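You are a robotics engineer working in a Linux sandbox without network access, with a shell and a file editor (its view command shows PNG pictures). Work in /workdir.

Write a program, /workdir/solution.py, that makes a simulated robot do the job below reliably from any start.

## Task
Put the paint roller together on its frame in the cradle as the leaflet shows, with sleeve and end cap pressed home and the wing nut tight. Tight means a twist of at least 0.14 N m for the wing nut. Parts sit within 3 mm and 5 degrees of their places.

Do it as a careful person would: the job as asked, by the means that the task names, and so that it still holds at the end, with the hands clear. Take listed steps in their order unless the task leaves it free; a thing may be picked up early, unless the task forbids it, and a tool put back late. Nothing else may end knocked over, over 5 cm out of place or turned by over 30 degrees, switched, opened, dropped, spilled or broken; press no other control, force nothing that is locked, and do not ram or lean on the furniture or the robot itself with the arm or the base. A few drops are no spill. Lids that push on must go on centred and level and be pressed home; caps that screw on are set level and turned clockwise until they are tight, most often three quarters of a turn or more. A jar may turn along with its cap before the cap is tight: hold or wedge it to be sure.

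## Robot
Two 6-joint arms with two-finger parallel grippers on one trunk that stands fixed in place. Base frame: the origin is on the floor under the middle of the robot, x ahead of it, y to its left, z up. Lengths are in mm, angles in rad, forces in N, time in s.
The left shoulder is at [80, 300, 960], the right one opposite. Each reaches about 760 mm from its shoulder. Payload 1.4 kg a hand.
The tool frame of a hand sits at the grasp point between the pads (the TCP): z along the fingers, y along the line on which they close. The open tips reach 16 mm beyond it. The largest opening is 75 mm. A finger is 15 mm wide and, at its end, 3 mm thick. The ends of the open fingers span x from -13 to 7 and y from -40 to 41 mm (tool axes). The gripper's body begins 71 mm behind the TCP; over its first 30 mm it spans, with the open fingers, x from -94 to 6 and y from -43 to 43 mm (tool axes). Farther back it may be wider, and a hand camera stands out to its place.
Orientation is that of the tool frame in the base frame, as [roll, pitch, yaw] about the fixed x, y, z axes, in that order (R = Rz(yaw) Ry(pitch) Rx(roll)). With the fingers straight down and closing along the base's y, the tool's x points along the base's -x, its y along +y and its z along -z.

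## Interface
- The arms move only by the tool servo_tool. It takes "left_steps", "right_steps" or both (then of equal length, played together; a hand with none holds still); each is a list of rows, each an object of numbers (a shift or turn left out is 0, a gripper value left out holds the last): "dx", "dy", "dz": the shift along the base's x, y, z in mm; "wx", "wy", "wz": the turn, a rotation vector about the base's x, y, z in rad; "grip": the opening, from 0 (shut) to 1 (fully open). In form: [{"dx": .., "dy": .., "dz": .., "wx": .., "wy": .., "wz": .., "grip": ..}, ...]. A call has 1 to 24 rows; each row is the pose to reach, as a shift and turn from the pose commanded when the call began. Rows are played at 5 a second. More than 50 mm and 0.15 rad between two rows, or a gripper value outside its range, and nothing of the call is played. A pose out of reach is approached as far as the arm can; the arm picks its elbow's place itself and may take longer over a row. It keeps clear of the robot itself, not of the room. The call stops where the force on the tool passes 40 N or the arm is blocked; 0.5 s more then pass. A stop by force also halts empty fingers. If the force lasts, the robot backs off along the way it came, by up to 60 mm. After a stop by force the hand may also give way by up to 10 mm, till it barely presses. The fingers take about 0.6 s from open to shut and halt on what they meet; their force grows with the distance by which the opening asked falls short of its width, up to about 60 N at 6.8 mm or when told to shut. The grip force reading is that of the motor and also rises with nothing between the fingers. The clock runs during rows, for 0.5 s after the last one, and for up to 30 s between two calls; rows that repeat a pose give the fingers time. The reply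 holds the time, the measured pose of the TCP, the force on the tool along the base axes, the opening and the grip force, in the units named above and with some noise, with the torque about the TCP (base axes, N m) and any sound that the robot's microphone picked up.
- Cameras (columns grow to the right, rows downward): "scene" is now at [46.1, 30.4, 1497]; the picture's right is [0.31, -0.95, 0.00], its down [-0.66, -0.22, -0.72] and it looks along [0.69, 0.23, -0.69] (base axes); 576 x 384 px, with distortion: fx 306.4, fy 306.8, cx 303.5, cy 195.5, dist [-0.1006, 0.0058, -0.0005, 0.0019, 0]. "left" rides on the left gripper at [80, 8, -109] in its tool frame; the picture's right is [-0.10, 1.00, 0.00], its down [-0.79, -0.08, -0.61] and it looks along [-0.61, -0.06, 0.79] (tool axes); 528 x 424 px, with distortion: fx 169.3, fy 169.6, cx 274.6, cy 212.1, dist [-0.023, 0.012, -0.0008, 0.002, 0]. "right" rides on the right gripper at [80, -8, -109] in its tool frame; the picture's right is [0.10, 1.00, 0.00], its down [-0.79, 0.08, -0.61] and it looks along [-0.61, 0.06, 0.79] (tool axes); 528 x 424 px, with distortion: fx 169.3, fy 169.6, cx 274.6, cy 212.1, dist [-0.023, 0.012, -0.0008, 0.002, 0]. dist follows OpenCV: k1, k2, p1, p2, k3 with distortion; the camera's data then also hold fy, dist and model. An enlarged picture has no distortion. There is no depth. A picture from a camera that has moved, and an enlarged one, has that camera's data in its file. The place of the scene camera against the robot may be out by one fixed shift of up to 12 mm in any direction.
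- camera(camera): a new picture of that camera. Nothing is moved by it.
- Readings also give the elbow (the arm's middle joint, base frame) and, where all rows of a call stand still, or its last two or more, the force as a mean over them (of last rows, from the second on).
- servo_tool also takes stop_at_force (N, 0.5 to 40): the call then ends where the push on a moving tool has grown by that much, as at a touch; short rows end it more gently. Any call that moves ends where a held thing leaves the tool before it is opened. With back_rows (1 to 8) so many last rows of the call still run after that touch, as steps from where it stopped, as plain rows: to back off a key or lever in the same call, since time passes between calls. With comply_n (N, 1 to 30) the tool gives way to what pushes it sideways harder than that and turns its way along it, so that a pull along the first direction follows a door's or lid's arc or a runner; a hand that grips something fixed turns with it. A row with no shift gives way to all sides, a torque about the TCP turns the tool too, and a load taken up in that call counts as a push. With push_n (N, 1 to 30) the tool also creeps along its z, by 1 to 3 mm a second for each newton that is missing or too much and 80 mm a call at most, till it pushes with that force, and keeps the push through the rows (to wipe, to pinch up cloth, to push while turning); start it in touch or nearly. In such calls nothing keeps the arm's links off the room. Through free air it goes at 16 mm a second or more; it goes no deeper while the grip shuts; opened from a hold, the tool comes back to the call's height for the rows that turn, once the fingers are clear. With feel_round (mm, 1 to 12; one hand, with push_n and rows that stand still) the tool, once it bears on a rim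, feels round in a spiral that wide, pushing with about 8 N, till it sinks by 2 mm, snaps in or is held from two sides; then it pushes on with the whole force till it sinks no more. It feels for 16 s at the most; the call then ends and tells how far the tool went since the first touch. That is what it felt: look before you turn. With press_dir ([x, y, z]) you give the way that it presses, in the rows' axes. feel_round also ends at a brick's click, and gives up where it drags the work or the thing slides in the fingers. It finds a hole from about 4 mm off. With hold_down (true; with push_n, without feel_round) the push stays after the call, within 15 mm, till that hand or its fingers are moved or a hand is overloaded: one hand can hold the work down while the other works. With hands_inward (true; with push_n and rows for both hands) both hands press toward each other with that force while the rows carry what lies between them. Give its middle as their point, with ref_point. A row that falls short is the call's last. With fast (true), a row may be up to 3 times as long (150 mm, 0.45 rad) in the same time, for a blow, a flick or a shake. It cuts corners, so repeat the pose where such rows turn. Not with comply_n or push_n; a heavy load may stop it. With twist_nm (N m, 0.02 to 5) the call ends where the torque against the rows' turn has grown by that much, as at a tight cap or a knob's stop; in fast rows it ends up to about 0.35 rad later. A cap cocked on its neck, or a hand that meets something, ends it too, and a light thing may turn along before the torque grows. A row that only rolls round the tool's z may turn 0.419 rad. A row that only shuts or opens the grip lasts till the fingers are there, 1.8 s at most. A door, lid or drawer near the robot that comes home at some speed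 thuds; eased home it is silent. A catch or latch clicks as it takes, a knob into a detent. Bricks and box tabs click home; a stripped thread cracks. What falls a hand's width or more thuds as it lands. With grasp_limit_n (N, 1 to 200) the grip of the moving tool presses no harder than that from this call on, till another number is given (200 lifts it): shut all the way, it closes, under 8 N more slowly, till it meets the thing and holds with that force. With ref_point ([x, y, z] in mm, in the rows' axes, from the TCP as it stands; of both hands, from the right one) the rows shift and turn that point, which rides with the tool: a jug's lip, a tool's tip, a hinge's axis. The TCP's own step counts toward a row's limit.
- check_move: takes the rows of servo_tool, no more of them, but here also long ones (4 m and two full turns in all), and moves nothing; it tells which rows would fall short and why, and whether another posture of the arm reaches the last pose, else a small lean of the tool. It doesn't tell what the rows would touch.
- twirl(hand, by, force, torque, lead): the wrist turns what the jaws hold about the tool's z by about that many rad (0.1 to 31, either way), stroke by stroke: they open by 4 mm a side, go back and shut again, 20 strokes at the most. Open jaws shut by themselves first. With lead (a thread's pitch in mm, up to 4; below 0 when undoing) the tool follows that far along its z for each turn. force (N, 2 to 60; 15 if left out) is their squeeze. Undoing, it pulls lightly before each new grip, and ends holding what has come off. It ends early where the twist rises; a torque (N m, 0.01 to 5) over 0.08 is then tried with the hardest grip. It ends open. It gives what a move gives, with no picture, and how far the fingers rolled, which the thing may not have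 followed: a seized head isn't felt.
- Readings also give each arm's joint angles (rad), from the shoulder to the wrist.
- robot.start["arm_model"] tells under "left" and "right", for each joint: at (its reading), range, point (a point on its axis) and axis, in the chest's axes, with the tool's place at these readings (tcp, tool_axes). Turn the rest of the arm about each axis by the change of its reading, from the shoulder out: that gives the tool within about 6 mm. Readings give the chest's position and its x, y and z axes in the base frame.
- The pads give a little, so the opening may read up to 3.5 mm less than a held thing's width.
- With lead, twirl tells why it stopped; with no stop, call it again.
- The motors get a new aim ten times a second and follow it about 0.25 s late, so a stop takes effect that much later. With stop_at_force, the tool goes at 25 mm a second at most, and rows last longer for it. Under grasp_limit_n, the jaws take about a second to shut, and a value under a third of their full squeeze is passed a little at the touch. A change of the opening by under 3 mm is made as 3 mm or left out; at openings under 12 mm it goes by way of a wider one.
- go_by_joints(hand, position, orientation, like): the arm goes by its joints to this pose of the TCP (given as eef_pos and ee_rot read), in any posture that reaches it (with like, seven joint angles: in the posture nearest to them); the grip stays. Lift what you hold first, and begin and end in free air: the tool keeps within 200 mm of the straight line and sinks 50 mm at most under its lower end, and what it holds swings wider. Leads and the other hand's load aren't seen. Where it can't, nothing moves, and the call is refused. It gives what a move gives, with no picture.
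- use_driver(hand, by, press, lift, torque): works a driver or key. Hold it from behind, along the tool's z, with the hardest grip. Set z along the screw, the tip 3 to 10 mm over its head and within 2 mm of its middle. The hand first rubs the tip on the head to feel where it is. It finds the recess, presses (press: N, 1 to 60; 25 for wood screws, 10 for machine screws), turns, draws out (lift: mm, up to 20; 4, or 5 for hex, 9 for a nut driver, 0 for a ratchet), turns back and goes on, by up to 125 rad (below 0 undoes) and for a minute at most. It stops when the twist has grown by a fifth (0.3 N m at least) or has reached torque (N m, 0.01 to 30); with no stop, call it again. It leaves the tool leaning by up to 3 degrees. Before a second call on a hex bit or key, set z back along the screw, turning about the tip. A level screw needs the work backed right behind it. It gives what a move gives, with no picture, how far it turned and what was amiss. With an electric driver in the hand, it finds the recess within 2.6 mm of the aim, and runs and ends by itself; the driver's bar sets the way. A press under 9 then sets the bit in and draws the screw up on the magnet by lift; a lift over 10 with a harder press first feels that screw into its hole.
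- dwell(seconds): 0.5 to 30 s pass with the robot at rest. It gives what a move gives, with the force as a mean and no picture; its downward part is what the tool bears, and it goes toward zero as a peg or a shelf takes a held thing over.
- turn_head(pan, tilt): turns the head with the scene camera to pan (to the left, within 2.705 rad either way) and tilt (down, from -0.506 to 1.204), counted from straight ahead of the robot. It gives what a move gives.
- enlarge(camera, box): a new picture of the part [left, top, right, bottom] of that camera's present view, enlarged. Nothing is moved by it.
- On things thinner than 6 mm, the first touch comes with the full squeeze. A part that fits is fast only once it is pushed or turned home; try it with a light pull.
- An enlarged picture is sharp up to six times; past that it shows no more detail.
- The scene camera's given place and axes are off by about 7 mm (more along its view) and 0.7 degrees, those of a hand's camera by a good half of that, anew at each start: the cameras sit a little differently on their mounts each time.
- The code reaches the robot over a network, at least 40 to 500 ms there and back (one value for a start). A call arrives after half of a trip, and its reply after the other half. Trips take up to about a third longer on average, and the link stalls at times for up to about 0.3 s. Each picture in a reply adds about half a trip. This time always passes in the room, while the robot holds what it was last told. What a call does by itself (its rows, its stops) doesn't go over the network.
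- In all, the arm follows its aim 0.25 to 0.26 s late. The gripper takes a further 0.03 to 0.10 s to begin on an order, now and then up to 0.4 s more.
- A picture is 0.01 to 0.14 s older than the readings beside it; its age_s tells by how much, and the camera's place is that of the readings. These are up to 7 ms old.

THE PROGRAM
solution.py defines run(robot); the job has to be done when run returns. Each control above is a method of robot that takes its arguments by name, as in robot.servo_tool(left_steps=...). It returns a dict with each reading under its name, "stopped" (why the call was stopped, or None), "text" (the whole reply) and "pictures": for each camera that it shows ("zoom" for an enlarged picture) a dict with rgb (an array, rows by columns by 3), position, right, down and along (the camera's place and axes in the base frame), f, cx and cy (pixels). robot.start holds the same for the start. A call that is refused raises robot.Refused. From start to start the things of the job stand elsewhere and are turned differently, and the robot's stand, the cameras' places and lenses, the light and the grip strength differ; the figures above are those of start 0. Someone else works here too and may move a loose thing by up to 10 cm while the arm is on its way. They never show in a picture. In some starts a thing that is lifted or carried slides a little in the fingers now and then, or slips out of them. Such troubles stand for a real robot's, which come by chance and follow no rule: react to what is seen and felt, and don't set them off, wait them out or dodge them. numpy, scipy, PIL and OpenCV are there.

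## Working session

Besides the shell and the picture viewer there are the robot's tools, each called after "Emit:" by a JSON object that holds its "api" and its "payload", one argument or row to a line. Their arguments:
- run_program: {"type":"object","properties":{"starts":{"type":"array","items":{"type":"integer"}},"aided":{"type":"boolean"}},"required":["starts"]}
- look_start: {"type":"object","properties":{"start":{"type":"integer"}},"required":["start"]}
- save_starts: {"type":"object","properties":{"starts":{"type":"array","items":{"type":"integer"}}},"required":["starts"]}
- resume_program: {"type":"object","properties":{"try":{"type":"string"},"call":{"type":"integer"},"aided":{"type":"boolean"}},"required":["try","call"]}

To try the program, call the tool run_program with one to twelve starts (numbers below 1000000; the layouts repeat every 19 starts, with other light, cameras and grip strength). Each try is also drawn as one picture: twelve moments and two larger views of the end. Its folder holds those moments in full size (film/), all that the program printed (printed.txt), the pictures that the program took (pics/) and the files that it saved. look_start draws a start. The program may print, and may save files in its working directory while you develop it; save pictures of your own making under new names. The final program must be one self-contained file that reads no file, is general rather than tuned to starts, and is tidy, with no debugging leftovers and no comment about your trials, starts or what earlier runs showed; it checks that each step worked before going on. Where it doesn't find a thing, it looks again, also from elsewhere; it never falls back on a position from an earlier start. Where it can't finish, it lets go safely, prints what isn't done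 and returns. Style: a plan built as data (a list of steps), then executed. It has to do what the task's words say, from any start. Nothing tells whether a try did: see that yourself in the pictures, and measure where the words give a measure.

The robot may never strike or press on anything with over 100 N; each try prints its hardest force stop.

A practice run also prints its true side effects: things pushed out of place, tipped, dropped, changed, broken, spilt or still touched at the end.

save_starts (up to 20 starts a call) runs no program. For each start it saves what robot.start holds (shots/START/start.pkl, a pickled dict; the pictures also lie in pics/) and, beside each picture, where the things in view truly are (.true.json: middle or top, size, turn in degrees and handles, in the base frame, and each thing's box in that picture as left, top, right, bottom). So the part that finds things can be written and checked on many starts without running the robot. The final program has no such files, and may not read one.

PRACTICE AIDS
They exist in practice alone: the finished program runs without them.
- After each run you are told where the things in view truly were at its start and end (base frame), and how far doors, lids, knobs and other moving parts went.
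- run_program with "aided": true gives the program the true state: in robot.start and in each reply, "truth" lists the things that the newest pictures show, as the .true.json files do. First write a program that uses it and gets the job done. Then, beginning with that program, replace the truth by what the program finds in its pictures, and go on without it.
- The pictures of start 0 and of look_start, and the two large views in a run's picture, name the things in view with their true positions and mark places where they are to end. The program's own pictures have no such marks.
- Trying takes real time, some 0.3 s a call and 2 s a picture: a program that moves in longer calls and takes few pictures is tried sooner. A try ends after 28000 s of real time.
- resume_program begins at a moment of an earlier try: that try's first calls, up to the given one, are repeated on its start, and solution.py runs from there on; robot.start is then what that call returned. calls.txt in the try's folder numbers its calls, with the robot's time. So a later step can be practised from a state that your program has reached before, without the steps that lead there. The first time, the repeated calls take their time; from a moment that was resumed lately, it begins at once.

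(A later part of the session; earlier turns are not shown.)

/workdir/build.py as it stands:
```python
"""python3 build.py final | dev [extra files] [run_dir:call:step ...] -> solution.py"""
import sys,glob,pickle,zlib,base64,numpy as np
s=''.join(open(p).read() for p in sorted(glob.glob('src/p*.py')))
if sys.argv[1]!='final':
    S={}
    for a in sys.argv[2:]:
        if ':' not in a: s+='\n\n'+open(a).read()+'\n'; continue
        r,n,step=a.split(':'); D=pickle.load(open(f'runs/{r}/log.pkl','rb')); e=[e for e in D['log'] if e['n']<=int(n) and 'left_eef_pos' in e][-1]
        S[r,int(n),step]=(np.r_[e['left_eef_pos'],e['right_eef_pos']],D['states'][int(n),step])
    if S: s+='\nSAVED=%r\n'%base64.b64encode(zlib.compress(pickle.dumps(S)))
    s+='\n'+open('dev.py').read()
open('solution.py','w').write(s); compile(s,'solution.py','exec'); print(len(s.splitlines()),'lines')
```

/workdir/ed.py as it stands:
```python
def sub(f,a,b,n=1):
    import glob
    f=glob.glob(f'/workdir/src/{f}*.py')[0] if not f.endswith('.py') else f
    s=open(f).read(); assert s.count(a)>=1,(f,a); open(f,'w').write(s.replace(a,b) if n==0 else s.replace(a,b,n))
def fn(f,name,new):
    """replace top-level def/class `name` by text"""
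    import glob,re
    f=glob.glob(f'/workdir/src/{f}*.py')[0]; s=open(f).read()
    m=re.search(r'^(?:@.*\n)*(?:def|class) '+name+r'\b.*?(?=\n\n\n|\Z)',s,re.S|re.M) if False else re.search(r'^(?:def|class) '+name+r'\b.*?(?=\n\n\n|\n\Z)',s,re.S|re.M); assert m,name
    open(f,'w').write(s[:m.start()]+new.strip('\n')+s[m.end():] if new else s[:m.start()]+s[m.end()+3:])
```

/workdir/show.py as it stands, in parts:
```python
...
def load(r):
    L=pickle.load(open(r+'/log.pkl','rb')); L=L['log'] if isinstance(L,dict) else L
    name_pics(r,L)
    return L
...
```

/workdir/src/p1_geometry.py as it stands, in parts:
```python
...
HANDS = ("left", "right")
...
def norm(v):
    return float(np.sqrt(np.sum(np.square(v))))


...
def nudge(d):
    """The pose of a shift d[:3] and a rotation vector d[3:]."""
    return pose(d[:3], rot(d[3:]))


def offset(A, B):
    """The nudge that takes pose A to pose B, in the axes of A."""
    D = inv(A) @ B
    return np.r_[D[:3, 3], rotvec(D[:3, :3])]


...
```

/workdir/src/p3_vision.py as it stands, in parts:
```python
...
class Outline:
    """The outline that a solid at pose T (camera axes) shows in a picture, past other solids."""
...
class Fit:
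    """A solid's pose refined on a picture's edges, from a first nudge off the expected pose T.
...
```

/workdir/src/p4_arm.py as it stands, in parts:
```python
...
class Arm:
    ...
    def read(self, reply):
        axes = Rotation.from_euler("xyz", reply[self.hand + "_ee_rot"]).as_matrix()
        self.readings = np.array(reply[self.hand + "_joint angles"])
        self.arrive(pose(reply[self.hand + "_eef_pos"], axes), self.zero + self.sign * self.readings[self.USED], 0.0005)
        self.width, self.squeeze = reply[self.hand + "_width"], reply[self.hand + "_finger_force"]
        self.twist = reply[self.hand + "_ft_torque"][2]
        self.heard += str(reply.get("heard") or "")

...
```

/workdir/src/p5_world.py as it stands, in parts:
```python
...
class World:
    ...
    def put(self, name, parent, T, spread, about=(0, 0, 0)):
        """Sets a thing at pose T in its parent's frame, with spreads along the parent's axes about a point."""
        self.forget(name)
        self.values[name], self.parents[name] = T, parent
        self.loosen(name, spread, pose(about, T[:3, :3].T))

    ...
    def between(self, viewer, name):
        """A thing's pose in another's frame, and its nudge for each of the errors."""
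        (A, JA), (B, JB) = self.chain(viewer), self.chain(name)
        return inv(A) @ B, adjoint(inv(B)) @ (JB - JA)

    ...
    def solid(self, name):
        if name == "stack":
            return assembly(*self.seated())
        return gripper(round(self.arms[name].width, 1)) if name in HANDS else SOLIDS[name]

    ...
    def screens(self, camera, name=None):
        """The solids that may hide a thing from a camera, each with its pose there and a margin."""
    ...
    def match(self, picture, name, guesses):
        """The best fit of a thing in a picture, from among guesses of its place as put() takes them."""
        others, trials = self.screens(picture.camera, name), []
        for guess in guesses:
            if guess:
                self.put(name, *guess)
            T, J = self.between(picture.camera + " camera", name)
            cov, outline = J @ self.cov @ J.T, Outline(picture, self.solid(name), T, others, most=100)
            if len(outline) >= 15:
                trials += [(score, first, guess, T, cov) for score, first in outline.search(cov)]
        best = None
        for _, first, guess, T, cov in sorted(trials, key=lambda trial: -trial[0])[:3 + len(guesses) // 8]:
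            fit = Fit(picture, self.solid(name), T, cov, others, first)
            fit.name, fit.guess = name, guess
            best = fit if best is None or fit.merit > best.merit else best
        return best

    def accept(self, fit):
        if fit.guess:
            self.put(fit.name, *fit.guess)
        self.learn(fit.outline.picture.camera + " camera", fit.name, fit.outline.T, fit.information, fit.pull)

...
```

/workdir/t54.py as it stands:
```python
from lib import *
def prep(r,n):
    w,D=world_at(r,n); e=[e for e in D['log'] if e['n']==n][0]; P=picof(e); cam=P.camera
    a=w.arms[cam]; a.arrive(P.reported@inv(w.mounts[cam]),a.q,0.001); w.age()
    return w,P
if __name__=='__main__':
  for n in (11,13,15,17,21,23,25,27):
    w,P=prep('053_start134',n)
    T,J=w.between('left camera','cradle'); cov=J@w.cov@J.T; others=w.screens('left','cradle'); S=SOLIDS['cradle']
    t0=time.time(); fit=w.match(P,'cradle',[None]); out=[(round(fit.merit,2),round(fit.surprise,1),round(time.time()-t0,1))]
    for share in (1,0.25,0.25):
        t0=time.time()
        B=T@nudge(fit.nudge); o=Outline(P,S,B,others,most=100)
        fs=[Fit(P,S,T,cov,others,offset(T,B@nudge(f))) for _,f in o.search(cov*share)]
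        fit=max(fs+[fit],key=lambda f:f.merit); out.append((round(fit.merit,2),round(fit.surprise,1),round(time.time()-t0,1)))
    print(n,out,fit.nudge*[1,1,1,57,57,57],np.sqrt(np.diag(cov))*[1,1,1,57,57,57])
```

```bash
cd /workdir && cat > t55.py <<'E'
from t54 import *
import glob
from multiprocessing import Pool
def one(r):
    r=r[5:]; D=pickle.load(open(f'runs/{r}/log.pkl','rb')); out=[]; seen=set()
    for e in D['log'][:45]:
        c=e['args'].get('camera')
        if c in HANDS and any(f['name']=='cradle' for f in e.get('fits',[])) and (c not in seen or r.endswith('134')):
            seen.add(c); w,P=prep(r,e['n']); t0=time.time(); f=w.match(P,'cradle',[None])
            out.append(f"{c[0]} {[f for f in e['fits'] if f['name']=='cradle'][0]['merit']:.2f}>{f.merit:.2f} ({time.time()-t0:.1f}s)")
    return r+' '+' '.join(out)
for x in Pool(2).map(one,sorted(glob.glob('runs/05[13]_*')+glob.glob('runs/049_*'))): print(x)
E
cat > e61.py <<'E'
from ed import *
s=open('src/p5_world.py').read()
a=s.index('        others, trials = self.screens(picture.camera, name), []'); b=s.index('    def accept(self, fit):')
s=s[:a]+'''        solid, others, trials, fits = self.solid(name), self.screens(picture.camera, name), [], []

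        def search(T, cov):
            outline = Outline(picture, solid, T, others, most=100)
            return outline.search(cov) if len(outline) >= 15 else []

        for guess in guesses:
            if guess:
                self.put(name, *guess)
            T, J = self.between(picture.camera + " camera", name)
            cov = J @ self.cov @ J.T
            trials += [(score, first, guess, T, cov) for score, first in search(T, cov)]
        for _, first, guess, T, cov in sorted(trials, key=lambda trial: -trial[0])[:3 + len(guesses) // 8]:
            # A search is exact for small nudges only, so it is repeated round a far find.
            far = T @ nudge(first)
            again = search(far, cov / 2) if not guess and norm(first[:3]) > 15 else []
            for start in [first] + [offset(T, far @ nudge(more)) for _, more in again]:
                fits.append(Fit(picture, solid, T, cov, others, start))
                fits[-1].name, fits[-1].guess = name, guess
        return max(fits, key=lambda fit: fit.merit, default=None)

'''+s[b:]
open('src/p5_world.py','w').write(s)
E
python3 e61.py && time python3 t55.py
```

```text
049_start58 l 0.60>0.70 (0.9s) r 0.66>0.70 (1.1s)
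049_start59 l 0.73>0.73 (0.5s) r 0.64>0.74 (0.9s)
049_start60 l 0.74>0.74 (0.5s) r 0.66>0.65 (0.4s)
049_start62 l 0.59>0.65 (0.9s) r 0.69>0.71 (0.7s)
049_start64 l 0.59>0.57 (0.3s) r 0.72>0.70 (0.5s)
049_start65 l 0.73>0.71 (0.4s) r 0.80>0.81 (0.4s)
049_start67 l 0.64>0.64 (1.0s) r 0.70>0.67 (0.4s)
049_start68 l 0.66>0.71 (0.6s) r 0.40>0.75 (1.2s)
049_start71 l 0.68>0.71 (1.0s) r 0.73>0.73 (1.2s)
049_start72 l 0.59>0.61 (1.0s) r 0.70>0.69 (0.4s)
049_start73 l 0.77>0.77 (0.6s) r 0.74>0.74 (0.3s)
049_start76 l 0.80>0.81 (1.0s) r 0.76>0.77 (1.2s)
051_start77 l 0.25>0.72 (0.7s) r 0.76>0.74 (0.6s)
051_start78 l 0.67>0.75 (0.4s) r 0.39>0.74 (1.1s)
051_start79 l 0.67>0.64 (0.6s) r 0.76>0.77 (1.1s)
051_start81 l 0.72>0.64 (0.8s) r 0.73>0.71 (0.4s)
051_start82 l 0.78>0.72 (0.4s) r 0.65>0.66 (1.1s)
051_start84 l 0.72>0.74 (0.9s) r 0.77>0.77 (0.4s)
051_start85 l 0.69>0.69 (0.9s) r 0.49>0.70 (1.2s)
051_start87 l 0.75>0.74 (0.5s) r 0.65>0.78 (1.1s)
051_start88 l 0.70>0.69 (0.8s) r 0.78>0.78 (0.4s)
051_start90 l 0.75>0.69 (0.3s) r 0.72>0.73 (0.7s)
051_start91 l 0.49>0.69 (0.9s) r 0.72>0.74 (0.7s)
051_start94 l 0.68>0.74 (0.4s) r 0.75>0.75 (0.7s)
053_start108 l 0.66>0.71 (0.9s) r 0.79>0.79 (0.8s)
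053_start127 l 0.67>0.73 (1.1s) r 0.79>0.80 (0.8s)
053_start128 l 0.58>0.60 (0.7s) r 0.67>0.71 (1.2s)
053_start133 l 0.69>0.67 (0.7s) r 0.71>0.72 (0.5s)
053_start134 l 0.26>0.74 (0.8s) l 0.24>0.69 (1.1s) l 0.29>0.81 (0.8s) l 0.41>0.75 (1.2s) l 0.26>0.73 (0.7s) l 0.45>0.71 (1.0s) l 0.28>0.80 (0.8s) l 0.51>0.77 (1.1s) r 0.73>0.76 (1.2s) r 0.81>0.81 (0.7s)
053_start136 l 0.69>0.67 (0.3s) r 0.72>0.74 (0.4s)
053_start137 l 0.61>0.71 (0.8s) r 0.73>0.72 (0.5s)
053_start138 l 0.63>0.61 (0.4s) r 0.72>0.70 (0.6s)
053_start139 l 0.62>0.64 (0.7s) r 0.77>0.77 (0.5s)
053_start142 l 0.74>0.58 (0.3s) r 0.71>0.73 (1.1s)
053_start147 l 0.69>0.68 (0.4s) r 0.59>0.69 (1.0s)
053_start148 l 0.47>0.74 (0.7s) r 0.69>0.64 (0.4s)
real	0m35.294s
user	1m6.258s
sys	0m2.419s
```

```bash
cd /workdir && grep -n -B14 -A14 "TROUBLE" runs/053_start138/notes.txt | cut -c1-170 | head -70; grep -n -B8 -A6 "TROUBLE" runs/053_start148/notes.txt | cut -c1-170 | head -40
```

```text
42-[152 t229]    at [ -1.07   0.82 192.63] lean [ 1.27 -0.42] w 20.60
43-[163 t240]    at [  0.77  -2.13 210.32] lean [-0.34  0.85] w 20.60
44-[169 t246]    at [  1.66   2.02 196.97] lean [ 0.25 -0.75] w 20.60
45-[173 t249]    at [ -0.    -0.41 196.57] lean [0.91 0.13] w 20.60
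46-[176 t252]    at [ -0.33   0.35 176.55] lean [ 2.68 -0.74] w 20.60
47-[177 t258]     thread = (left,right)
48-[177 t258] > leave (spacer tube)
49-[181 t261]     measure = -0.04
50-[181 t261] > find_top ()
51-[181 t261] > stand (sleeve)
52-[181 t261] > survey ()
53-[184 t271] > survey ()
54-[185 t271]     choose = (l/92*/60,T[678. -80. 768.],T[467. 118. 740.])
55-[185 t271] > pick (sleeve,l/92*/60,T[678. -80. 768.])
56:[205 t303] TROUBLE the fingers missed the sleeve
57-[205 t303] > recover ()
58-[208 t312] > find_top ()
59-[208 t312] > stand (sleeve)
60-[208 t312] > survey ()
61-[209 t312] > survey ()
62-[210 t312]     choose = (l/92*/60,T[678. -79. 768.],T[467. 118. 740.])
63-[210 t312] > pick (sleeve,l/92*/60,T[678. -79. 768.])
64-[235 t372]   unseen sleeve left
65-[235 t372]    held [  5.23   4.68 -14.98   1.4    0.94   0.41] w 7.60
66-[235 t372] > set_down (sleeve,T[467. 118. 740.])
67-[246 t391] > survey ()
68-[249 t394]     choose = (r/60/-148,T[462. 123. 840.],None)
69-[249 t394] > pick (sleeve,r/60/-148,T[462. 123. 840.])
70-[263 t419]    held [-0.06 -0.09 -0.15 -0.09 -0.22  0.01] w 54.80
12-[27 t39] > mount (hub)
13-[27 t39] > survey ()
14-[28 t39]     choose = (l/19.5/52,T[496. 220. 740.],None)
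15-[28 t39] > pick (hub,l/19.5/52,T[496. 220. 740.])
16-[30 t74]   unseen hub left
17-[30 t74]   unseen hub left
18-[34 t78]   unseen hub left
19-[34 t78]   unseen hub left
20:[34 t78] TROUBLE the hub isn't where it was
21-[34 t78] > recover ()
22-[35 t83] > mount (hub)
23-[35 t83] > survey ()
24-[36 t83]   unseen hub scene
25-[37 t83]   unseen hub scene
26-[37 t83]   unseen hub scene
```

```bash
cd /workdir && python3 build.py final && cp solution.py old/final_1540.py && awk 'length>120' solution.py; python3 -c "import solution" && grep -n "open(\|truth\|pickle\|\.save\|imwrite" solution.py
```

```text
2197 lines
```

Emit:
{"api": "run_program", "payload": {
  "starts": [135,140,141,143,144,145,146,149,150,151,157,166]
}}

```text
start 135: the program ran to its end; ended at 1092 s after 634 calls; force stops 0; side effects: none; picture: runs/054_start135/film.png
truly, at the start (base frame, mm): roller hub middle [500.0, 86.0, 752.0], turned -103.0 degrees; spacer tube middle [629.0, 37.0, 776.0], turned 171.0 degrees; brass bush middle [440.0, -352.0, 744.0], turned -63.0 degrees; roller sleeve middle [526.0, 299.0, 768.0], turned -39.0 degrees; roller end cap middle [407.0, 116.0, 753.0], turned -95.0 degrees; wing nut middle [406.0, -122.0, 749.0], turned 159.0 degrees; roller frame middle [560.0, -107.0, 846.0], turned -90.0 degrees; paint stirring stick middle [448.0, -690.0, 912.0], turned -93.0 degrees; desk fan speed dial middle [687.0, -592.0, 957.0], turned to 0.0 degrees (shut 0.0, open 120.0)
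truly, at the end (base frame, mm): roller hub middle [561.0, -5.0, 805.0], turned -104.0 degrees; spacer tube middle [561.0, -5.0, 853.0], turned -169.0 degrees; brass bush middle [561.0, -5.0, 920.0], turned -14.0 degrees; roller sleeve middle [561.0, -5.0, 853.0], turned -112.0 degrees; roller end cap middle [561.0, -5.0, 902.0], turned -102.0 degrees; wing nut middle [560.0, -5.0, 936.0], turned 119.0 degrees; roller frame middle [560.0, -107.0, 846.0], turned -90.0 degrees; paint stirring stick middle [448.0, -690.0, 912.0], turned -93.0 degrees
truly, parts that move: desk fan speed dial turns from 0 (shut) to 120 (open) degrees: 0 at the start, 0 to 0 on the way, 0 at the end; top left paint counter drawer slides from 0 (shut) to 475 (open) mm: 0 at the start, 0 to 0 on the way, 0 at the end; second left paint counter drawer slides from 0 (shut) to 475 (open) mm: 0 at the start, 0 to 0 on the way, 0 at the end; desk fan vanes turns from 0 (shut) to 180 (open) degrees: 0 at the start, 0 to 0 on the way, 0 at the end
The roller is assembled and its wing nut is tight.

start 140: the program ran to its end; ended at 1222 s after 666 calls; force stops 0; side effects: none; picture: runs/054_start140/film.png
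truly, at the start (base frame, mm): roller hub middle [682.0, 114.0, 752.0], turned -96.0 degrees; spacer tube middle [556.0, 353.0, 776.0], turned 25.0 degrees; brass bush middle [538.0, 119.0, 744.0], turned -49.0 degrees; roller sleeve middle [559.0, 208.0, 768.0], turned 6.0 degrees; roller end cap middle [470.0, -165.0, 753.0], turned -28.0 degrees; wing nut middle [482.0, -9.0, 749.0], turned 116.0 degrees; roller frame middle [610.0, -57.0, 846.0], turned -90.0 degrees; paint stirring stick middle [498.0, -640.0, 912.0], turned -93.0 degrees; desk fan speed dial middle [737.0, -542.0, 957.0], turned to 0.0 degrees (shut 0.0, open 120.0); top left paint counter drawer middle [626.0, -660.0, 779.0], slid to 0.0 (shut 0.0, open 475.0)
truly, at the end (base frame, mm): roller hub middle [610.0, 46.0, 805.0], turned -124.0 degrees; spacer tube middle [610.0, 46.0, 853.0], turned -11.0 degrees; brass bush middle [610.0, 46.0, 920.0], turned -62.0 degrees; roller sleeve middle [610.0, 46.0, 853.0], turned -121.0 degrees; roller end cap middle [610.0, 46.0, 902.0], turned -1.0 degrees; wing nut middle [610.0, 45.0, 936.0], turned 121.0 degrees; paint stirring stick middle [498.0, -640.0, 912.0], turned -93.0 degrees
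truly, parts that move: desk fan speed dial turns from 0 (shut) to 120 (open) degrees: 0 at the start, 0 to 0 on the way, 0 at the end; top left paint counter drawer slides from 0 (shut) to 475 (open) mm: 0 at the start, 0 to 0 on the way, 0 at the end
find_top: stopped in row 1 (left hand): the held thing left the tool; the commanded pose is now the measured one
The roller is assembled and its wing nut is tight.

start 141: the program ran to its end; ended at 1157 s after 687 calls; force stops 0; side effects: none; picture: runs/054_start141/film.png
truly, at the start (base frame, mm): roller hub middle [463.0, -86.0, 752.0], turned -180.0 degrees; spacer tube middle [491.0, 81.0, 776.0], turned 86.0 degrees; brass bush middle [384.0, -93.0, 744.0], turned -90.0 degrees; roller sleeve middle [534.0, 196.0, 768.0], turned 146.0 degrees; roller end cap middle [586.0, 91.0, 753.0], turned 119.0 degrees; wing nut middle [393.0, -30.0, 749.0], turned -129.0 degrees; roller frame middle [560.0, -107.0, 846.0], turned -90.0 degrees; desk fan speed dial middle [687.0, -592.0, 957.0], turned to 0.0 degrees (shut 0.0, open 120.0)
truly, at the end (base frame, mm): roller hub middle [560.0, -5.0, 805.0], turned -170.0 degrees; spacer tube middle [560.0, -5.0, 853.0], turned 86.0 degrees; brass bush middle [560.0, -5.0, 920.0], turned -71.0 degrees; roller sleeve middle [560.0, -5.0, 853.0], turned -129.0 degrees; roller end cap middle [560.0, -5.0, 902.0], turned 76.0 degrees; wing nut middle [560.0, -5.0, 936.0], turned 124.0 degrees; roller frame middle [560.0, -107.0, 846.0], turned -90.0 degrees; paint stirring stick middle [448.0, -690.0, 912.0], turned -93.0 degrees
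truly, parts that move: desk fan speed dial turns from 0 (shut) to 120 (open) degrees: 0 at the start, 0 to 0 on the way, 0 at the end
The roller is assembled and its wing nut is tight.

start 143: the program ran to its end; ended at 1341 s after 694 calls; force stops 0; side effects: none; picture: runs/054_start143/film.png
truly, at the start (base frame, mm): roller hub middle [558.0, 362.0, 752.0], turned -166.0 degrees; spacer tube middle [572.0, 230.0, 776.0], turned 134.0 degrees; brass bush middle [513.0, 166.0, 744.0], turned -178.0 degrees; roller sleeve middle [637.0, 324.0, 768.0], turned 8.0 degrees; roller end cap middle [493.0, -58.0, 753.0], turned 105.0 degrees; wing nut middle [374.0, 131.0, 749.0], turned -86.0 degrees; paint stirring stick middle [498.0, -540.0, 912.0], turned -93.0 degrees; roller frame middle [610.0, 43.0, 846.0], turned -90.0 degrees; top left paint counter drawer middle [626.0, -560.0, 779.0], slid to 0.0 (shut 0.0, open 475.0)
truly, at the end (base frame, mm): roller hub middle [610.0, 144.0, 805.0], turned 169.0 degrees; spacer tube middle [610.0, 144.0, 853.0], turned 129.0 degrees; brass bush middle [610.0, 144.0, 920.0], turned -173.0 degrees; roller sleeve middle [610.0, 144.0, 853.0], turned -168.0 degrees; roller end cap middle [610.0, 144.0, 902.0], turned 21.0 degrees; wing nut middle [610.0, 145.0, 936.0], turned 131.0 degrees; paint stirring stick middle [498.0, -540.0, 912.0], turned -93.0 degrees
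truly, parts that move: top left paint counter drawer slides from 0 (shut) to 475 (open) mm: 0 at the start, 0 to 0 on the way, 0 at the end; desk fan speed dial turns from 0 (shut) to 120 (open) degrees: 0 at the start, 0 to 0 on the way, 0 at the end
find_top: stopped in row 1 (left hand): the held thing left the tool; the commanded pose is now the measured one
The roller is assembled and its wing nut is tight.

start 144: the program ran to its end; ended at 1431 s after 794 calls; force stops 0; side effects: none; picture: runs/054_start144/film.png
truly, at the start (base frame, mm): roller hub middle [445.0, 103.0, 752.0], turned -52.0 degrees; spacer tube middle [577.0, 375.0, 776.0], turned -83.0 degrees; brass bush middle [524.0, 163.0, 744.0], turned 123.0 degrees; roller sleeve middle [552.0, 260.0, 768.0], turned -21.0 degrees; roller end cap middle [439.0, -41.0, 753.0], turned 114.0 degrees; wing nut middle [529.0, -67.0, 749.0], turned -1.0 degrees; paint stirring stick middle [498.0, -590.0, 912.0], turned -93.0 degrees; roller frame middle [610.0, -7.0, 846.0], turned -90.0 degrees
truly, at the end (base frame, mm): roller hub middle [610.0, 96.0, 805.0], turned -41.0 degrees; spacer tube middle [610.0, 96.0, 853.0], turned -113.0 degrees; brass bush middle [611.0, 95.0, 921.0], turned 110.0 degrees; roller sleeve middle [610.0, 96.0, 853.0], turned -20.0 degrees; roller end cap middle [611.0, 95.0, 903.0], turned 120.0 degrees; wing nut middle [610.0, 95.0, 936.0], turned 124.0 degrees; paint stirring stick middle [498.0, -590.0, 912.0], turned -93.0 degrees
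truly, parts that move: desk fan speed dial turns from 0 (shut) to 120 (open) degrees: 0 at the start, 0 to 0 on the way, 0 at the end
Not sure: the sleeve is down, but wasn't heard to snap home

start 145: the program ran to its end; ended at 1199 s after 733 calls; force stops 0; side effects: none; picture: runs/054_start145/film.png
truly, at the start (base frame, mm): roller hub middle [543.0, 191.0, 752.0], turned 159.0 degrees; spacer tube middle [405.0, -122.0, 776.0], turned -15.0 degrees; brass bush middle [584.0, 55.0, 744.0], turned -179.0 degrees; roller sleeve middle [347.0, 230.0, 768.0], turned 1.0 degrees; roller end cap middle [379.0, 57.0, 753.0], turned -82.0 degrees; wing nut middle [358.0, 136.0, 749.0], turned 97.0 degrees; roller frame middle [510.0, -7.0, 846.0], turned -90.0 degrees; paint stirring stick middle [398.0, -590.0, 912.0], turned -93.0 degrees; paint roller leaflet middle [737.0, 64.0, 873.0], turned -83.0 degrees; desk fan speed dial middle [637.0, -492.0, 957.0], turned to 0.0 degrees (shut 0.0, open 120.0); top left paint counter drawer middle [526.0, -610.0, 779.0], slid to 0.0 (shut 0.0, open 475.0)
truly, at the end (base frame, mm): roller hub middle [510.0, 95.0, 805.0], turned 174.0 degrees; spacer tube middle [510.0, 95.0, 853.0], turned -3.0 degrees; brass bush middle [510.0, 95.0, 920.0], turned 164.0 degrees; roller sleeve middle [510.0, 95.0, 853.0], turned 162.0 degrees; roller end cap middle [510.0, 95.0, 902.0], turned -88.0 degrees; wing nut middle [510.0, 95.0, 936.0], turned 65.0 degrees; paint stirring stick middle [398.0, -590.0, 912.0], turned -93.0 degrees; roller frame middle [510.0, -7.0, 846.0], turned -90.0 degrees; desk fan speed dial middle [637.0, -492.0, 957.0], turned to 0.0 degrees (shut 0.0, open 120.0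)
truly, parts that move: desk fan speed dial turns from 0 (shut) to 120 (open) degrees: 0 at the start, 0 to 0 on the way, 0 at the end; top left paint counter drawer slides from 0 (shut) to 475 (open) mm: 0 at the start, 0 to 0 on the way, 0 at the end
mount: the bush has moved
The roller is assembled and its wing nut is tight.

start 146: the program ran to its end; ended at 1364 s after 706 calls; force stops 0; side effects: none; picture: runs/054_start146/film.png
truly, at the start (base frame, mm): roller hub middle [324.0, -154.0, 752.0], turned 106.0 degrees; spacer tube middle [589.0, 93.0, 776.0], turned -59.0 degrees; brass bush middle [413.0, -57.0, 744.0], turned 25.0 degrees; roller sleeve middle [461.0, 225.0, 768.0], turned -79.0 degrees; roller end cap middle [343.0, -35.0, 753.0], turned 61.0 degrees; wing nut middle [464.0, -387.0, 749.0], turned 142.0 degrees; roller frame middle [510.0, -157.0, 846.0], turned -90.0 degrees; desk fan speed dial middle [637.0, -642.0, 957.0], turned to 0.0 degrees (shut 0.0, open 120.0); paint stirring stick middle [398.0, -740.0, 912.0], turned -93.0 degrees
truly, at the end (base frame, mm): roller hub middle [510.0, -54.0, 805.0], turned 127.0 degrees; brass bush middle [510.0, -54.0, 920.0], turned 36.0 degrees; roller sleeve middle [510.0, -54.0, 853.0], turned 135.0 degrees; roller end cap middle [510.0, -54.0, 902.0], turned 64.0 degrees; wing nut middle [510.0, -55.0, 936.0], turned 120.0 degrees; roller frame middle [510.0, -157.0, 846.0], turned -90.0 degrees
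truly, parts that move: desk fan speed dial turns from 0 (shut) to 120 (open) degrees: 0 at the start, 0 to 0 on the way, 0 at the end; top left paint counter drawer slides from 0 (shut) to 475 (open) mm: 0 at the start, 0 to 0 on the way, 0 at the end; second left paint counter drawer slides from 0 (shut) to 475 (open) mm: 0 at the start, 0 to 0 on the way, 0 at the end
The roller is assembled and its wing nut is tight.

start 149: the program ran to its end; ended at 1528 s after 866 calls; force stops 0; side effects: none; picture: runs/054_start149/film.png
truly, at the start (base frame, mm): roller hub middle [515.0, 165.0, 752.0], turned 7.0 degrees; spacer tube middle [473.0, 47.0, 776.0], turned -159.0 degrees; brass bush middle [430.0, -159.0, 744.0], turned -15.0 degrees; roller sleeve middle [635.0, 95.0, 768.0], turned 95.0 degrees; roller end cap middle [382.0, 4.0, 753.0], turned -61.0 degrees; wing nut middle [522.0, -322.0, 749.0], turned -177.0 degrees; roller frame middle [560.0, -107.0, 846.0], turned -90.0 degrees; desk fan speed dial middle [687.0, -592.0, 957.0], turned to 0.0 degrees (shut 0.0, open 120.0)
truly, at the end (base frame, mm): roller hub middle [560.0, -4.0, 805.0], turned -2.0 degrees; brass bush middle [560.0, -5.0, 920.0], turned 5.0 degrees; roller sleeve middle [560.0, -4.0, 853.0], turned 159.0 degrees; roller end cap middle [560.0, -4.0, 902.0], turned -81.0 degrees; wing nut middle [560.0, -5.0, 936.0], turned 121.0 degrees; roller frame middle [560.0, -107.0, 846.0], turned -90.0 degrees; paint stirring stick middle [448.0, -690.0, 912.0], turned -93.0 degrees
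truly, parts that move: desk fan speed dial turns from 0 (shut) to 120 (open) degrees: 0 at the start, 0 to 0 on the way, 0 at the end; top left paint counter drawer slides from 0 (shut) to 475 (open) mm: 0 at the start, 0 to 0 on the way, 0 at the end; desk fan vanes turns from 0 (shut) to 180 (open) degrees: 0 at the start, 0 to 0 on the way, 0 at the end; second left paint counter drawer slides from 0 (shut) to 475 (open) mm: 0 at the start, 0 to 0 on the way, 0 at the end
mount: the wing nut isn't where it was
mount: the wing nut isn't where it was
mount: the wing nut isn't where it was
The roller is assembled and its wing nut is tight.

start 150: the program ran to its end; ended at 1323 s after 676 calls; force stops 0; side effects: none; picture: runs/054_start150/film.png
truly, at the start (base frame, mm): roller hub middle [417.0, -4.0, 752.0], turned -169.0 degrees; spacer tube middle [546.0, 75.0, 776.0], turned -155.0 degrees; brass bush middle [487.0, -270.0, 744.0], turned 93.0 degrees; roller sleeve middle [433.0, 278.0, 768.0], turned -114.0 degrees; roller end cap middle [367.0, -128.0, 753.0], turned 56.0 degrees; wing nut middle [451.0, -173.0, 749.0], turned 119.0 degrees; roller frame middle [560.0, -107.0, 846.0], turned -90.0 degrees; desk fan speed dial middle [687.0, -592.0, 957.0], turned to 0.0 degrees (shut 0.0, open 120.0); paint roller leaflet middle [777.0, 106.0, 873.0], turned -82.0 degrees
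truly, at the end (base frame, mm): roller hub middle [560.0, -4.0, 805.0], turned -155.0 degrees; spacer tube middle [560.0, -4.0, 853.0], turned -164.0 degrees; brass bush middle [560.0, -4.0, 920.0], turned 117.0 degrees; roller sleeve middle [560.0, -4.0, 853.0], turned 57.0 degrees; roller end cap middle [560.0, -4.0, 902.0], turned 82.0 degrees; wing nut middle [560.0, -5.0, 936.0], turned 59.0 degrees; roller frame middle [560.0, -107.0, 846.0], turned -90.0 degrees; paint stirring stick middle [448.0, -690.0, 912.0], turned -93.0 degrees
truly, parts that move: desk fan speed dial turns from 0 (shut) to 120 (open) degrees: 0 at the start, 0 to 0 on the way, 0 at the end; top left paint counter drawer slides from 0 (shut) to 475 (open) mm: 0 at the start, 0 to 0 on the way, 0 at the end
The roller is assembled and its wing nut is tight.

start 151: the program ran to its end; ended at 1344 s after 700 calls; force stops 0; side effects: none; picture: runs/054_start151/film.png
truly, at the start (base frame, mm): roller hub middle [421.0, 61.0, 752.0], turned -132.0 degrees; spacer tube middle [695.0, 302.0, 776.0], turned 4.0 degrees; brass bush middle [372.0, 150.0, 744.0], turned -66.0 degrees; roller sleeve middle [517.0, 163.0, 768.0], turned 171.0 degrees; roller end cap middle [402.0, -225.0, 753.0], turned 148.0 degrees; wing nut middle [478.0, -47.0, 749.0], turned 45.0 degrees; roller frame middle [560.0, -107.0, 846.0], turned -90.0 degrees; desk fan speed dial middle [687.0, -592.0, 957.0], turned to 0.0 degrees (shut 0.0, open 120.0)
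truly, at the end (base frame, mm): roller hub middle [560.0, -5.0, 805.0], turned -153.0 degrees; spacer tube middle [561.0, -5.0, 853.0], turned -27.0 degrees; brass bush middle [560.0, -5.0, 920.0], turned -96.0 degrees; roller sleeve middle [560.0, -5.0, 853.0], turned 56.0 degrees; roller end cap middle [560.0, -5.0, 902.0], turned 136.0 degrees; wing nut middle [560.0, -5.0, 936.0], turned 60.0 degrees; roller frame middle [560.0, -107.0, 846.0], turned -90.0 degrees; paint stirring stick middle [448.0, -690.0, 912.0], turned -93.0 degrees
truly, parts that move: desk fan speed dial turns from 0 (shut) to 120 (open) degrees: 0 at the start, 0 to 0 on the way, 0 at the end
The roller is assembled and its wing nut is tight.

start 157: the program ran to its end; ended at 1380 s after 756 calls; force stops 0; side effects: none; picture: runs/054_start157/film.png
truly, at the start (base frame, mm): roller hub middle [542.0, 243.0, 752.0], turned -74.0 degrees; spacer tube middle [555.0, 123.0, 776.0], turned -132.0 degrees; brass bush middle [493.0, -376.0, 744.0], turned 124.0 degrees; roller sleeve middle [690.0, -32.0, 768.0], turned 166.0 degrees; roller end cap middle [478.0, -168.0, 753.0], turned -143.0 degrees; wing nut middle [508.0, -291.0, 749.0], turned 107.0 degrees; roller frame middle [610.0, -157.0, 846.0], turned -90.0 degrees; paint stirring stick middle [498.0, -740.0, 912.0], turned -93.0 degrees
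truly, at the end (base frame, mm): roller hub middle [611.0, -55.0, 805.0], turned -121.0 degrees; brass bush middle [610.0, -55.0, 920.0], turned 162.0 degrees; roller sleeve middle [611.0, -55.0, 853.0], turned -167.0 degrees; roller end cap middle [611.0, -55.0, 902.0], turned 92.0 degrees; wing nut middle [610.0, -55.0, 936.0], turned 59.0 degrees; roller frame middle [610.0, -157.0, 846.0], turned -90.0 degrees
truly, parts that move: desk fan speed dial turns from 0 (shut) to 120 (open) degrees: 0 at the start, 0 to 0 on the way, 0 at the end; top left paint counter drawer slides from 0 (shut) to 475 (open) mm: 0 at the start, 0 to 0 on the way, 0 at the end; second left paint counter drawer slides from 0 (shut) to 475 (open) mm: 0 at the start, 0 to 0 on the way, 0 at the end
mount: the hub has moved
mount: stopped in row 6 (right hand): the held thing left the tool; the commanded pose is now the measured one
The roller is assembled and its wing nut is tight.

start 166: the program ran to its end; ended at 1444 s after 746 calls; force stops 0; side effects: none; picture: runs/054_start166/film.png
truly, at the start (base frame, mm): roller hub middle [389.0, 49.0, 752.0], turned 48.0 degrees; spacer tube middle [642.0, -48.0, 776.0], turned -101.0 degrees; brass bush middle [438.0, -251.0, 744.0], turned -134.0 degrees; roller sleeve middle [611.0, 156.0, 768.0], turned 36.0 degrees; roller end cap middle [494.0, 254.0, 753.0], turned -12.0 degrees; wing nut middle [508.0, 24.0, 749.0], turned 96.0 degrees; roller frame middle [560.0, -57.0, 846.0], turned -90.0 degrees; paint stirring stick middle [448.0, -640.0, 912.0], turned -93.0 degrees; desk fan speed dial middle [687.0, -542.0, 957.0], turned to 0.0 degrees (shut 0.0, open 120.0); top left paint counter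 drawer middle [576.0, -660.0, 779.0], slid to 0.0 (shut 0.0, open 475.0); desk fan middle [753.0, -518.0, 1109.0], turned -70.0 degrees
truly, at the end (base frame, mm): roller hub middle [560.0, 45.0, 805.0], turned 65.0 degrees; spacer tube middle [561.0, 45.0, 853.0], turned -62.0 degrees; brass bush middle [560.0, 45.0, 920.0], turned -110.0 degrees; roller sleeve middle [560.0, 45.0, 853.0], turned 160.0 degrees; roller end cap middle [560.0, 45.0, 902.0], turned -31.0 degrees; wing nut middle [560.0, 45.0, 936.0], turned 65.0 degrees; paint stirring stick middle [448.0, -640.0, 912.0], turned -93.0 degrees; roller frame middle [560.0, -57.0, 846.0], turned -90.0 degrees
truly, parts that move: desk fan speed dial turns from 0 (shut) to 120 (open) degrees: 0 at the start, 0 to 0 on the way, 0 at the end; top left paint counter drawer slides from 0 (shut) to 475 (open) mm: 0 at the start, 0 to 0 on the way, 0 at the end; second left paint counter drawer slides from 0 (shut) to 475 (open) mm: 0 at the start, 0 to 0 on the way, 0 at the end
find_top: the end cap isn't where it was
The roller is assembled and its wing nut is tight.
```

```bash
cd /workdir && cmp solution.py old/final_1540.py && ls runs/054_start144 && head -5 runs/054_start144/calls.txt | cut -c1-250 && grep -n -i "snap\|thud\|heard" runs/054_start144/calls.txt | head; grep -n "fast" runs/054_start144/calls.txt | cut -c1-200 | head -20; cat sh2.py
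```

```text
calls.txt
film
film.png
pics
printed.txt
solution.py
1 1.0 s go_by_joints
2 4.5 s servo_tool
3 5.6 s go_by_joints
4 8.4 s servo_tool
5 9.7 s turn_head
import sys,glob
from PIL import Image
from show import sheet
r,sel=sys.argv[1],sys.argv[2]
fs=sorted(glob.glob(f'runs/{r}/pics/*.png'),key=lambda f:int(f.split('/')[-1].split('_')[0]))
ims=[(f.split('/')[-1],Image.open(f).convert('RGB')) for f in fs if any(int(p.split('-')[0])<=int(f.split('/')[-1].split('_')[0])<=int(p.split('-')[-1]) for p in sel.split(','))]
sheet(ims,sys.argv[3],int(sys.argv[4]),float(sys.argv[5]))
```

View /workdir/runs/054_start144/film.png

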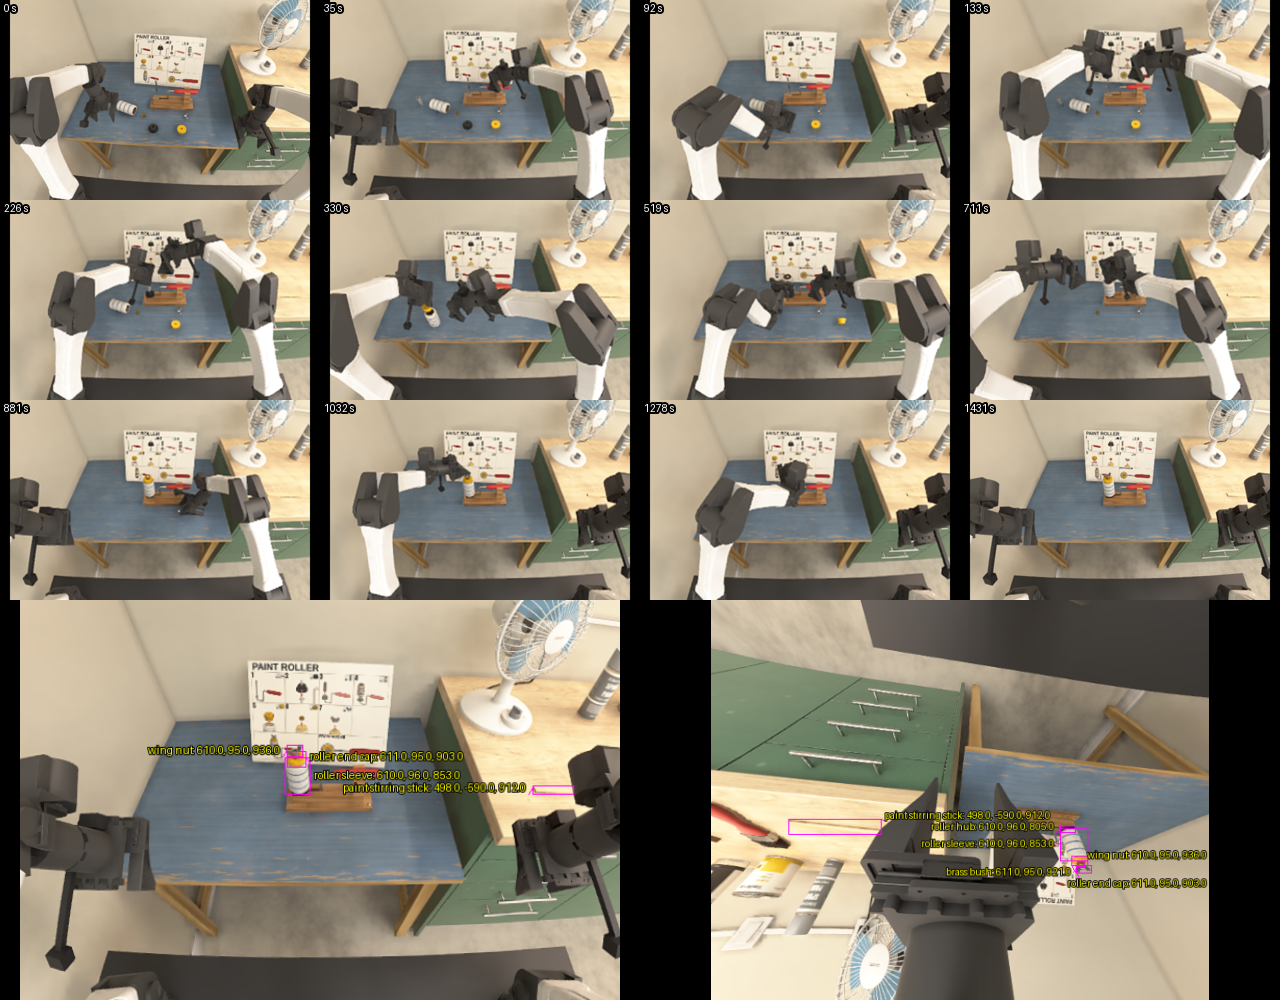

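```bash
cd /workdir && ls runs/054_start144/pics | grep png | tr '\n' ' ' | cut -c1-3000; echo; awk '$2>500 && $2<760 && ($4=="enlarge"||$4=="camera"){printf "%s@%s ",$1,$2}' runs/054_start144/calls.txt; echo; awk '$4=="enlarge"||$4=="camera"||$4=="turn_head"{n++; if($2>500&&$2<760) printf "p%d=c%s ",n,$1}' runs/054_start144/calls.txt; echo; grep -n -A22 "> press (sleeve" runs/053_start133/notes.txt | cut -c1-160; grep -h -i snap runs/05[13]_*/notes.txt | cut -c1-140 | head -12
```

```text
000_left.png 000_right.png 000_scene.png 007_scene.png 008_zoom.png 009_zoom.png 010_zoom.png 013_zoom.png 016_zoom.png 019_zoom.png 022_zoom.png 026_zoom.png 029_zoom.png 030_zoom.png 031_zoom.png 033_zoom.png 035_zoom.png 036_zoom.png 038_zoom.png 039_zoom.png 043_zoom.png 045_zoom.png 049_zoom.png 055_zoom.png 061_zoom.png 067_zoom.png 068_zoom.png 069_zoom.png 071_zoom.png 072_zoom.png 077_zoom.png 078_zoom.png 080_zoom.png 081_zoom.png 084_zoom.png 085_zoom.png 090_zoom.png 091_zoom.png 095_zoom.png 098_zoom.png 100_zoom.png 104_zoom.png 108_zoom.png 113_zoom.png 114_zoom.png 115_zoom.png 117_zoom.png 118_zoom.png 128_zoom.png 129_zoom.png 132_zoom.png 134_zoom.png 136_zoom.png 137_zoom.png 139_zoom.png 140_zoom.png 142_zoom.png 143_zoom.png 148_zoom.png 149_zoom.png 153_zoom.png 154_zoom.png 156_zoom.png 158_zoom.png 164_zoom.png 166_zoom.png 170_zoom.png 174_zoom.png 175_zoom.png 184_zoom.png 185_zoom.png 186_zoom.png 188_zoom.png 190_zoom.png 196_zoom.png 198_zoom.png 201_zoom.png 206_zoom.png 207_zoom.png 208_zoom.png 210_zoom.png 211_zoom.png 214_zoom.png 215_zoom.png 217_zoom.png 218_zoom.png 224_zoom.png 225_zoom.png 226_zoom.png 227_zoom.png 231_zoom.png 235_zoom.png 238_zoom.png 242_zoom.png 244_zoom.png 247_zoom.png 251_zoom.png 252_zoom.png 262_zoom.png 263_zoom.png 266_zoom.png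 268_zoom.png 273_zoom.png 276_zoom.png 280_zoom.png 281_zoom.png 289_zoom.png 290_zoom.png 292_zoom.png 294_zoom.png 302_zoom.png 305_zoom.png 308_zoom.png 313_zoom.png 314_zoom.png 315_zoom.png 318_zoom.png 319_zoom.png 322_zoom.png 323_zoom.png 325_zoom.png 326_zoom.png 328_zoom.png 329_zoom.png 332_zoom.png 333_zoom.png 336_zoom.png 337_zoom.png 338_zoom.png 341_zoom.png 342_zoom.png 348_zoom.png 349_zoom.png 353_zoom.png 354_zoom.png 356_zoom.png 357_zoom.png 360_zoom.png 361_zoom.png 364_zoom.png 365_zoom.png 369_zoom.png 370_zoom.png 373_zoom.png 374_zoom.png 378_zoom.png 379_zoom.png 380_zoom.png 385_zoom.png 388_zoom.png 392_zoom.png 401_zoom.png 404_zoom.png 408_zoom.png 413_zoom.png 414_zoom.png 415_zoom.png 417_zoom.png 418_zoom.png 423_zoom.png 424_zoom.png 433_zoom.png 434_zoom.png 443_zoom.png 444_zoom.png 447_zoom.png 448_zoom.png 452_zoom.png 453_zoom.png 459_zoom.png 460_zoom.png 471_zoom.png 472_zoom.png 476_zoom.png 477_zoom.png 481_zoom.png 482_zoom.png 484_zoom.png 486_zoom.png 487_zoom.png 491_zoom.png 492_zoom.png 494_zoom.png 495_zoom.png 498_zoom.png 499_zoom.png 502_zoom.png 503_zoom.png 505_zoom.png 506_zoom.png 507_zoom.png 510_zoom.png 513_zoom.png 515_zoom.png 520_zoom.png 522_zoom.png 525_zoom.png 529_zoom.png 530_zoom.png 531_zoom.png 533_zoom.png 534_zoom.png 544_zoom.png 545_zoom.png 550_zoom.png 551_zoom.png 553_zoom.png 554_zoom.png 556_zoom.png 557_zoom.png 561_zoom.png 562_zoom.png 565_zoom.png 567_zoom.png 571_zoom.png 576_zoom.png 578_zoom.png 589_zoom.png 593_zoom.png 594_zoom.png 595_zoom.png 597_zoom.png 598_zoom.png 607_zoom.png 608_zoom.png 616_zoom.png 617_zoom.png 619_zoom.png 620_zoom.png 623_zoom.png 624_zoo

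273@512.7 274@513.3 275@514.1 277@518.9 278@519.7 281@523.1 282@524.0 284@526.1 285@526.9 287@530.3 288@531.1 291@536.1 292@536.9 295@543.1 296@543.8 297@544.5 299@547.3 300@548.1 306@555.9 307@556.6 311@561.6 312@562.3 314@564.4 315@565.1 318@569.9 319@570.6 322@575.7 323@576.4 326@581.4 327@582.1 330@587.2 331@588.0 335@594.7 336@595.6 337@596.3 341@607.4 344@614.2 348@620.1 357@632.4 360@636.1 363@640.9 368@653.5 369@654.2 370@655.0 372@657.4 373@658.3 378@664.8 379@665.7 387@676.5 388@677.4 397@690.2 398@691.2 401@695.0 402@695.9 406@701.0 407@702.0 413@710.0 414@711.0 424@726.3 425@727.4 429@733.3 430@734.1 434@747.9 435@748.6 436@749.5 438@752.1 439@752.8 443@757.7 444@758.6 
p112=c273 p113=c274 p114=c275 p115=c277 p116=c278 p117=c281 p118=c282 p119=c284 p120=c285 p121=c287 p122=c288 p123=c291 p124=c292 p125=c295 p126=c296 p127=c297 p128=c299 p129=c300 p130=c306 p131=c307 p132=c311 p133=c312 p134=c314 p135=c315 p136=c318 p137=c319 p138=c322 p139=c323 p140=c326 p141=c327 p142=c330 p143=c331 p144=c335 p145=c336 p146=c337 p147=c341 p148=c344 p149=c348 p150=c357 p151=c360 p152=c363 p153=c368 p154=c369 p155=c370 p156=c372 p157=c373 p158=c378 p159=c379 p160=c387 p161=c388 p162=c397 p163=c398 p164=c401 p165=c402 p166=c406 p167=c407 p168=c413 p169=c414 p170=c424 p171=c425 p172=c429 p173=c430 p174=c434 p175=c435 p176=c436 p177=c438 p178=c439 p179=c443 p180=c444 
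92:[273 t419] > press (sleeve,42)
93-[278 t423]    at [-0.43 -0.25 72.49] lean [ 0.75 -0.42] w 49.00
94-[281 t426]    at [-0.42 -0.19 72.42] lean [ 0.74 -0.46] w 43.20
95-[283 t431] HEARD snap
96-[285 t431]     measure = -0.87
97-[289 t434]     measure = -0.22
98-[289 t434] > mount (end cap)
99-[289 t434] > survey ()
100-[292 t444]     choose = (l/24/52,T[484.  38. 740.],None)
101-[292 t444] > pick (end cap,l/24/52,T[484.  38. 740.])
102-[304 t462]    held [ 1.18 -0.04  0.54 -0.3  -0.13  0.19] w 45.00
103-[304 t462] > thread (end cap)
104-[310 t472]    at [  1.77   3.13 222.42] lean [ 0.42 -0.03] w 45.00
105-[313 t474]    at [ -2.06   0.74 196.5 ] lean [ 0.65 -0.22] w 45.00
106-[323 t485]    at [ -0.51  -3.02 197.03] lean [-0.46  0.67] w 45.00
107-[328 t490]    at [  0.62   1.68 195.88] lean [-0.95 -0.69] w 45.00
108-[333 t495]    at [ -0.66  -1.85 196.87] lean [-0.58  0.7 ] w 45.00
109-[336 t497]    at [  0.05   0.32 196.68] lean [-0.87 -0.15] w 45.00
110-[339 t501]    at [ -0.45   0.38 179.49] lean [ 0.6  -0.61] w 45.00
111-[340 t504]     thread = (left,right)
112-[340 t504] > leave (end cap)
113-[344 t506]     measure = 1.47
114-[344 t506] > press (end cap,24)
[283 t483] HEARD snap
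[361 t586] HEARD snap
[321 t538] HEARD snap
[386 t630] HEARD snap
[319 t566] HEARD snap
[386 t663] HEARD snap
[345 t622] HEARD snap
[420 t734] HEARD snap
[297 t510] HEARD snap
[358 t591] HEARD snap
[308 t524] HEARD snap
[379 t617] HEARD snap
```

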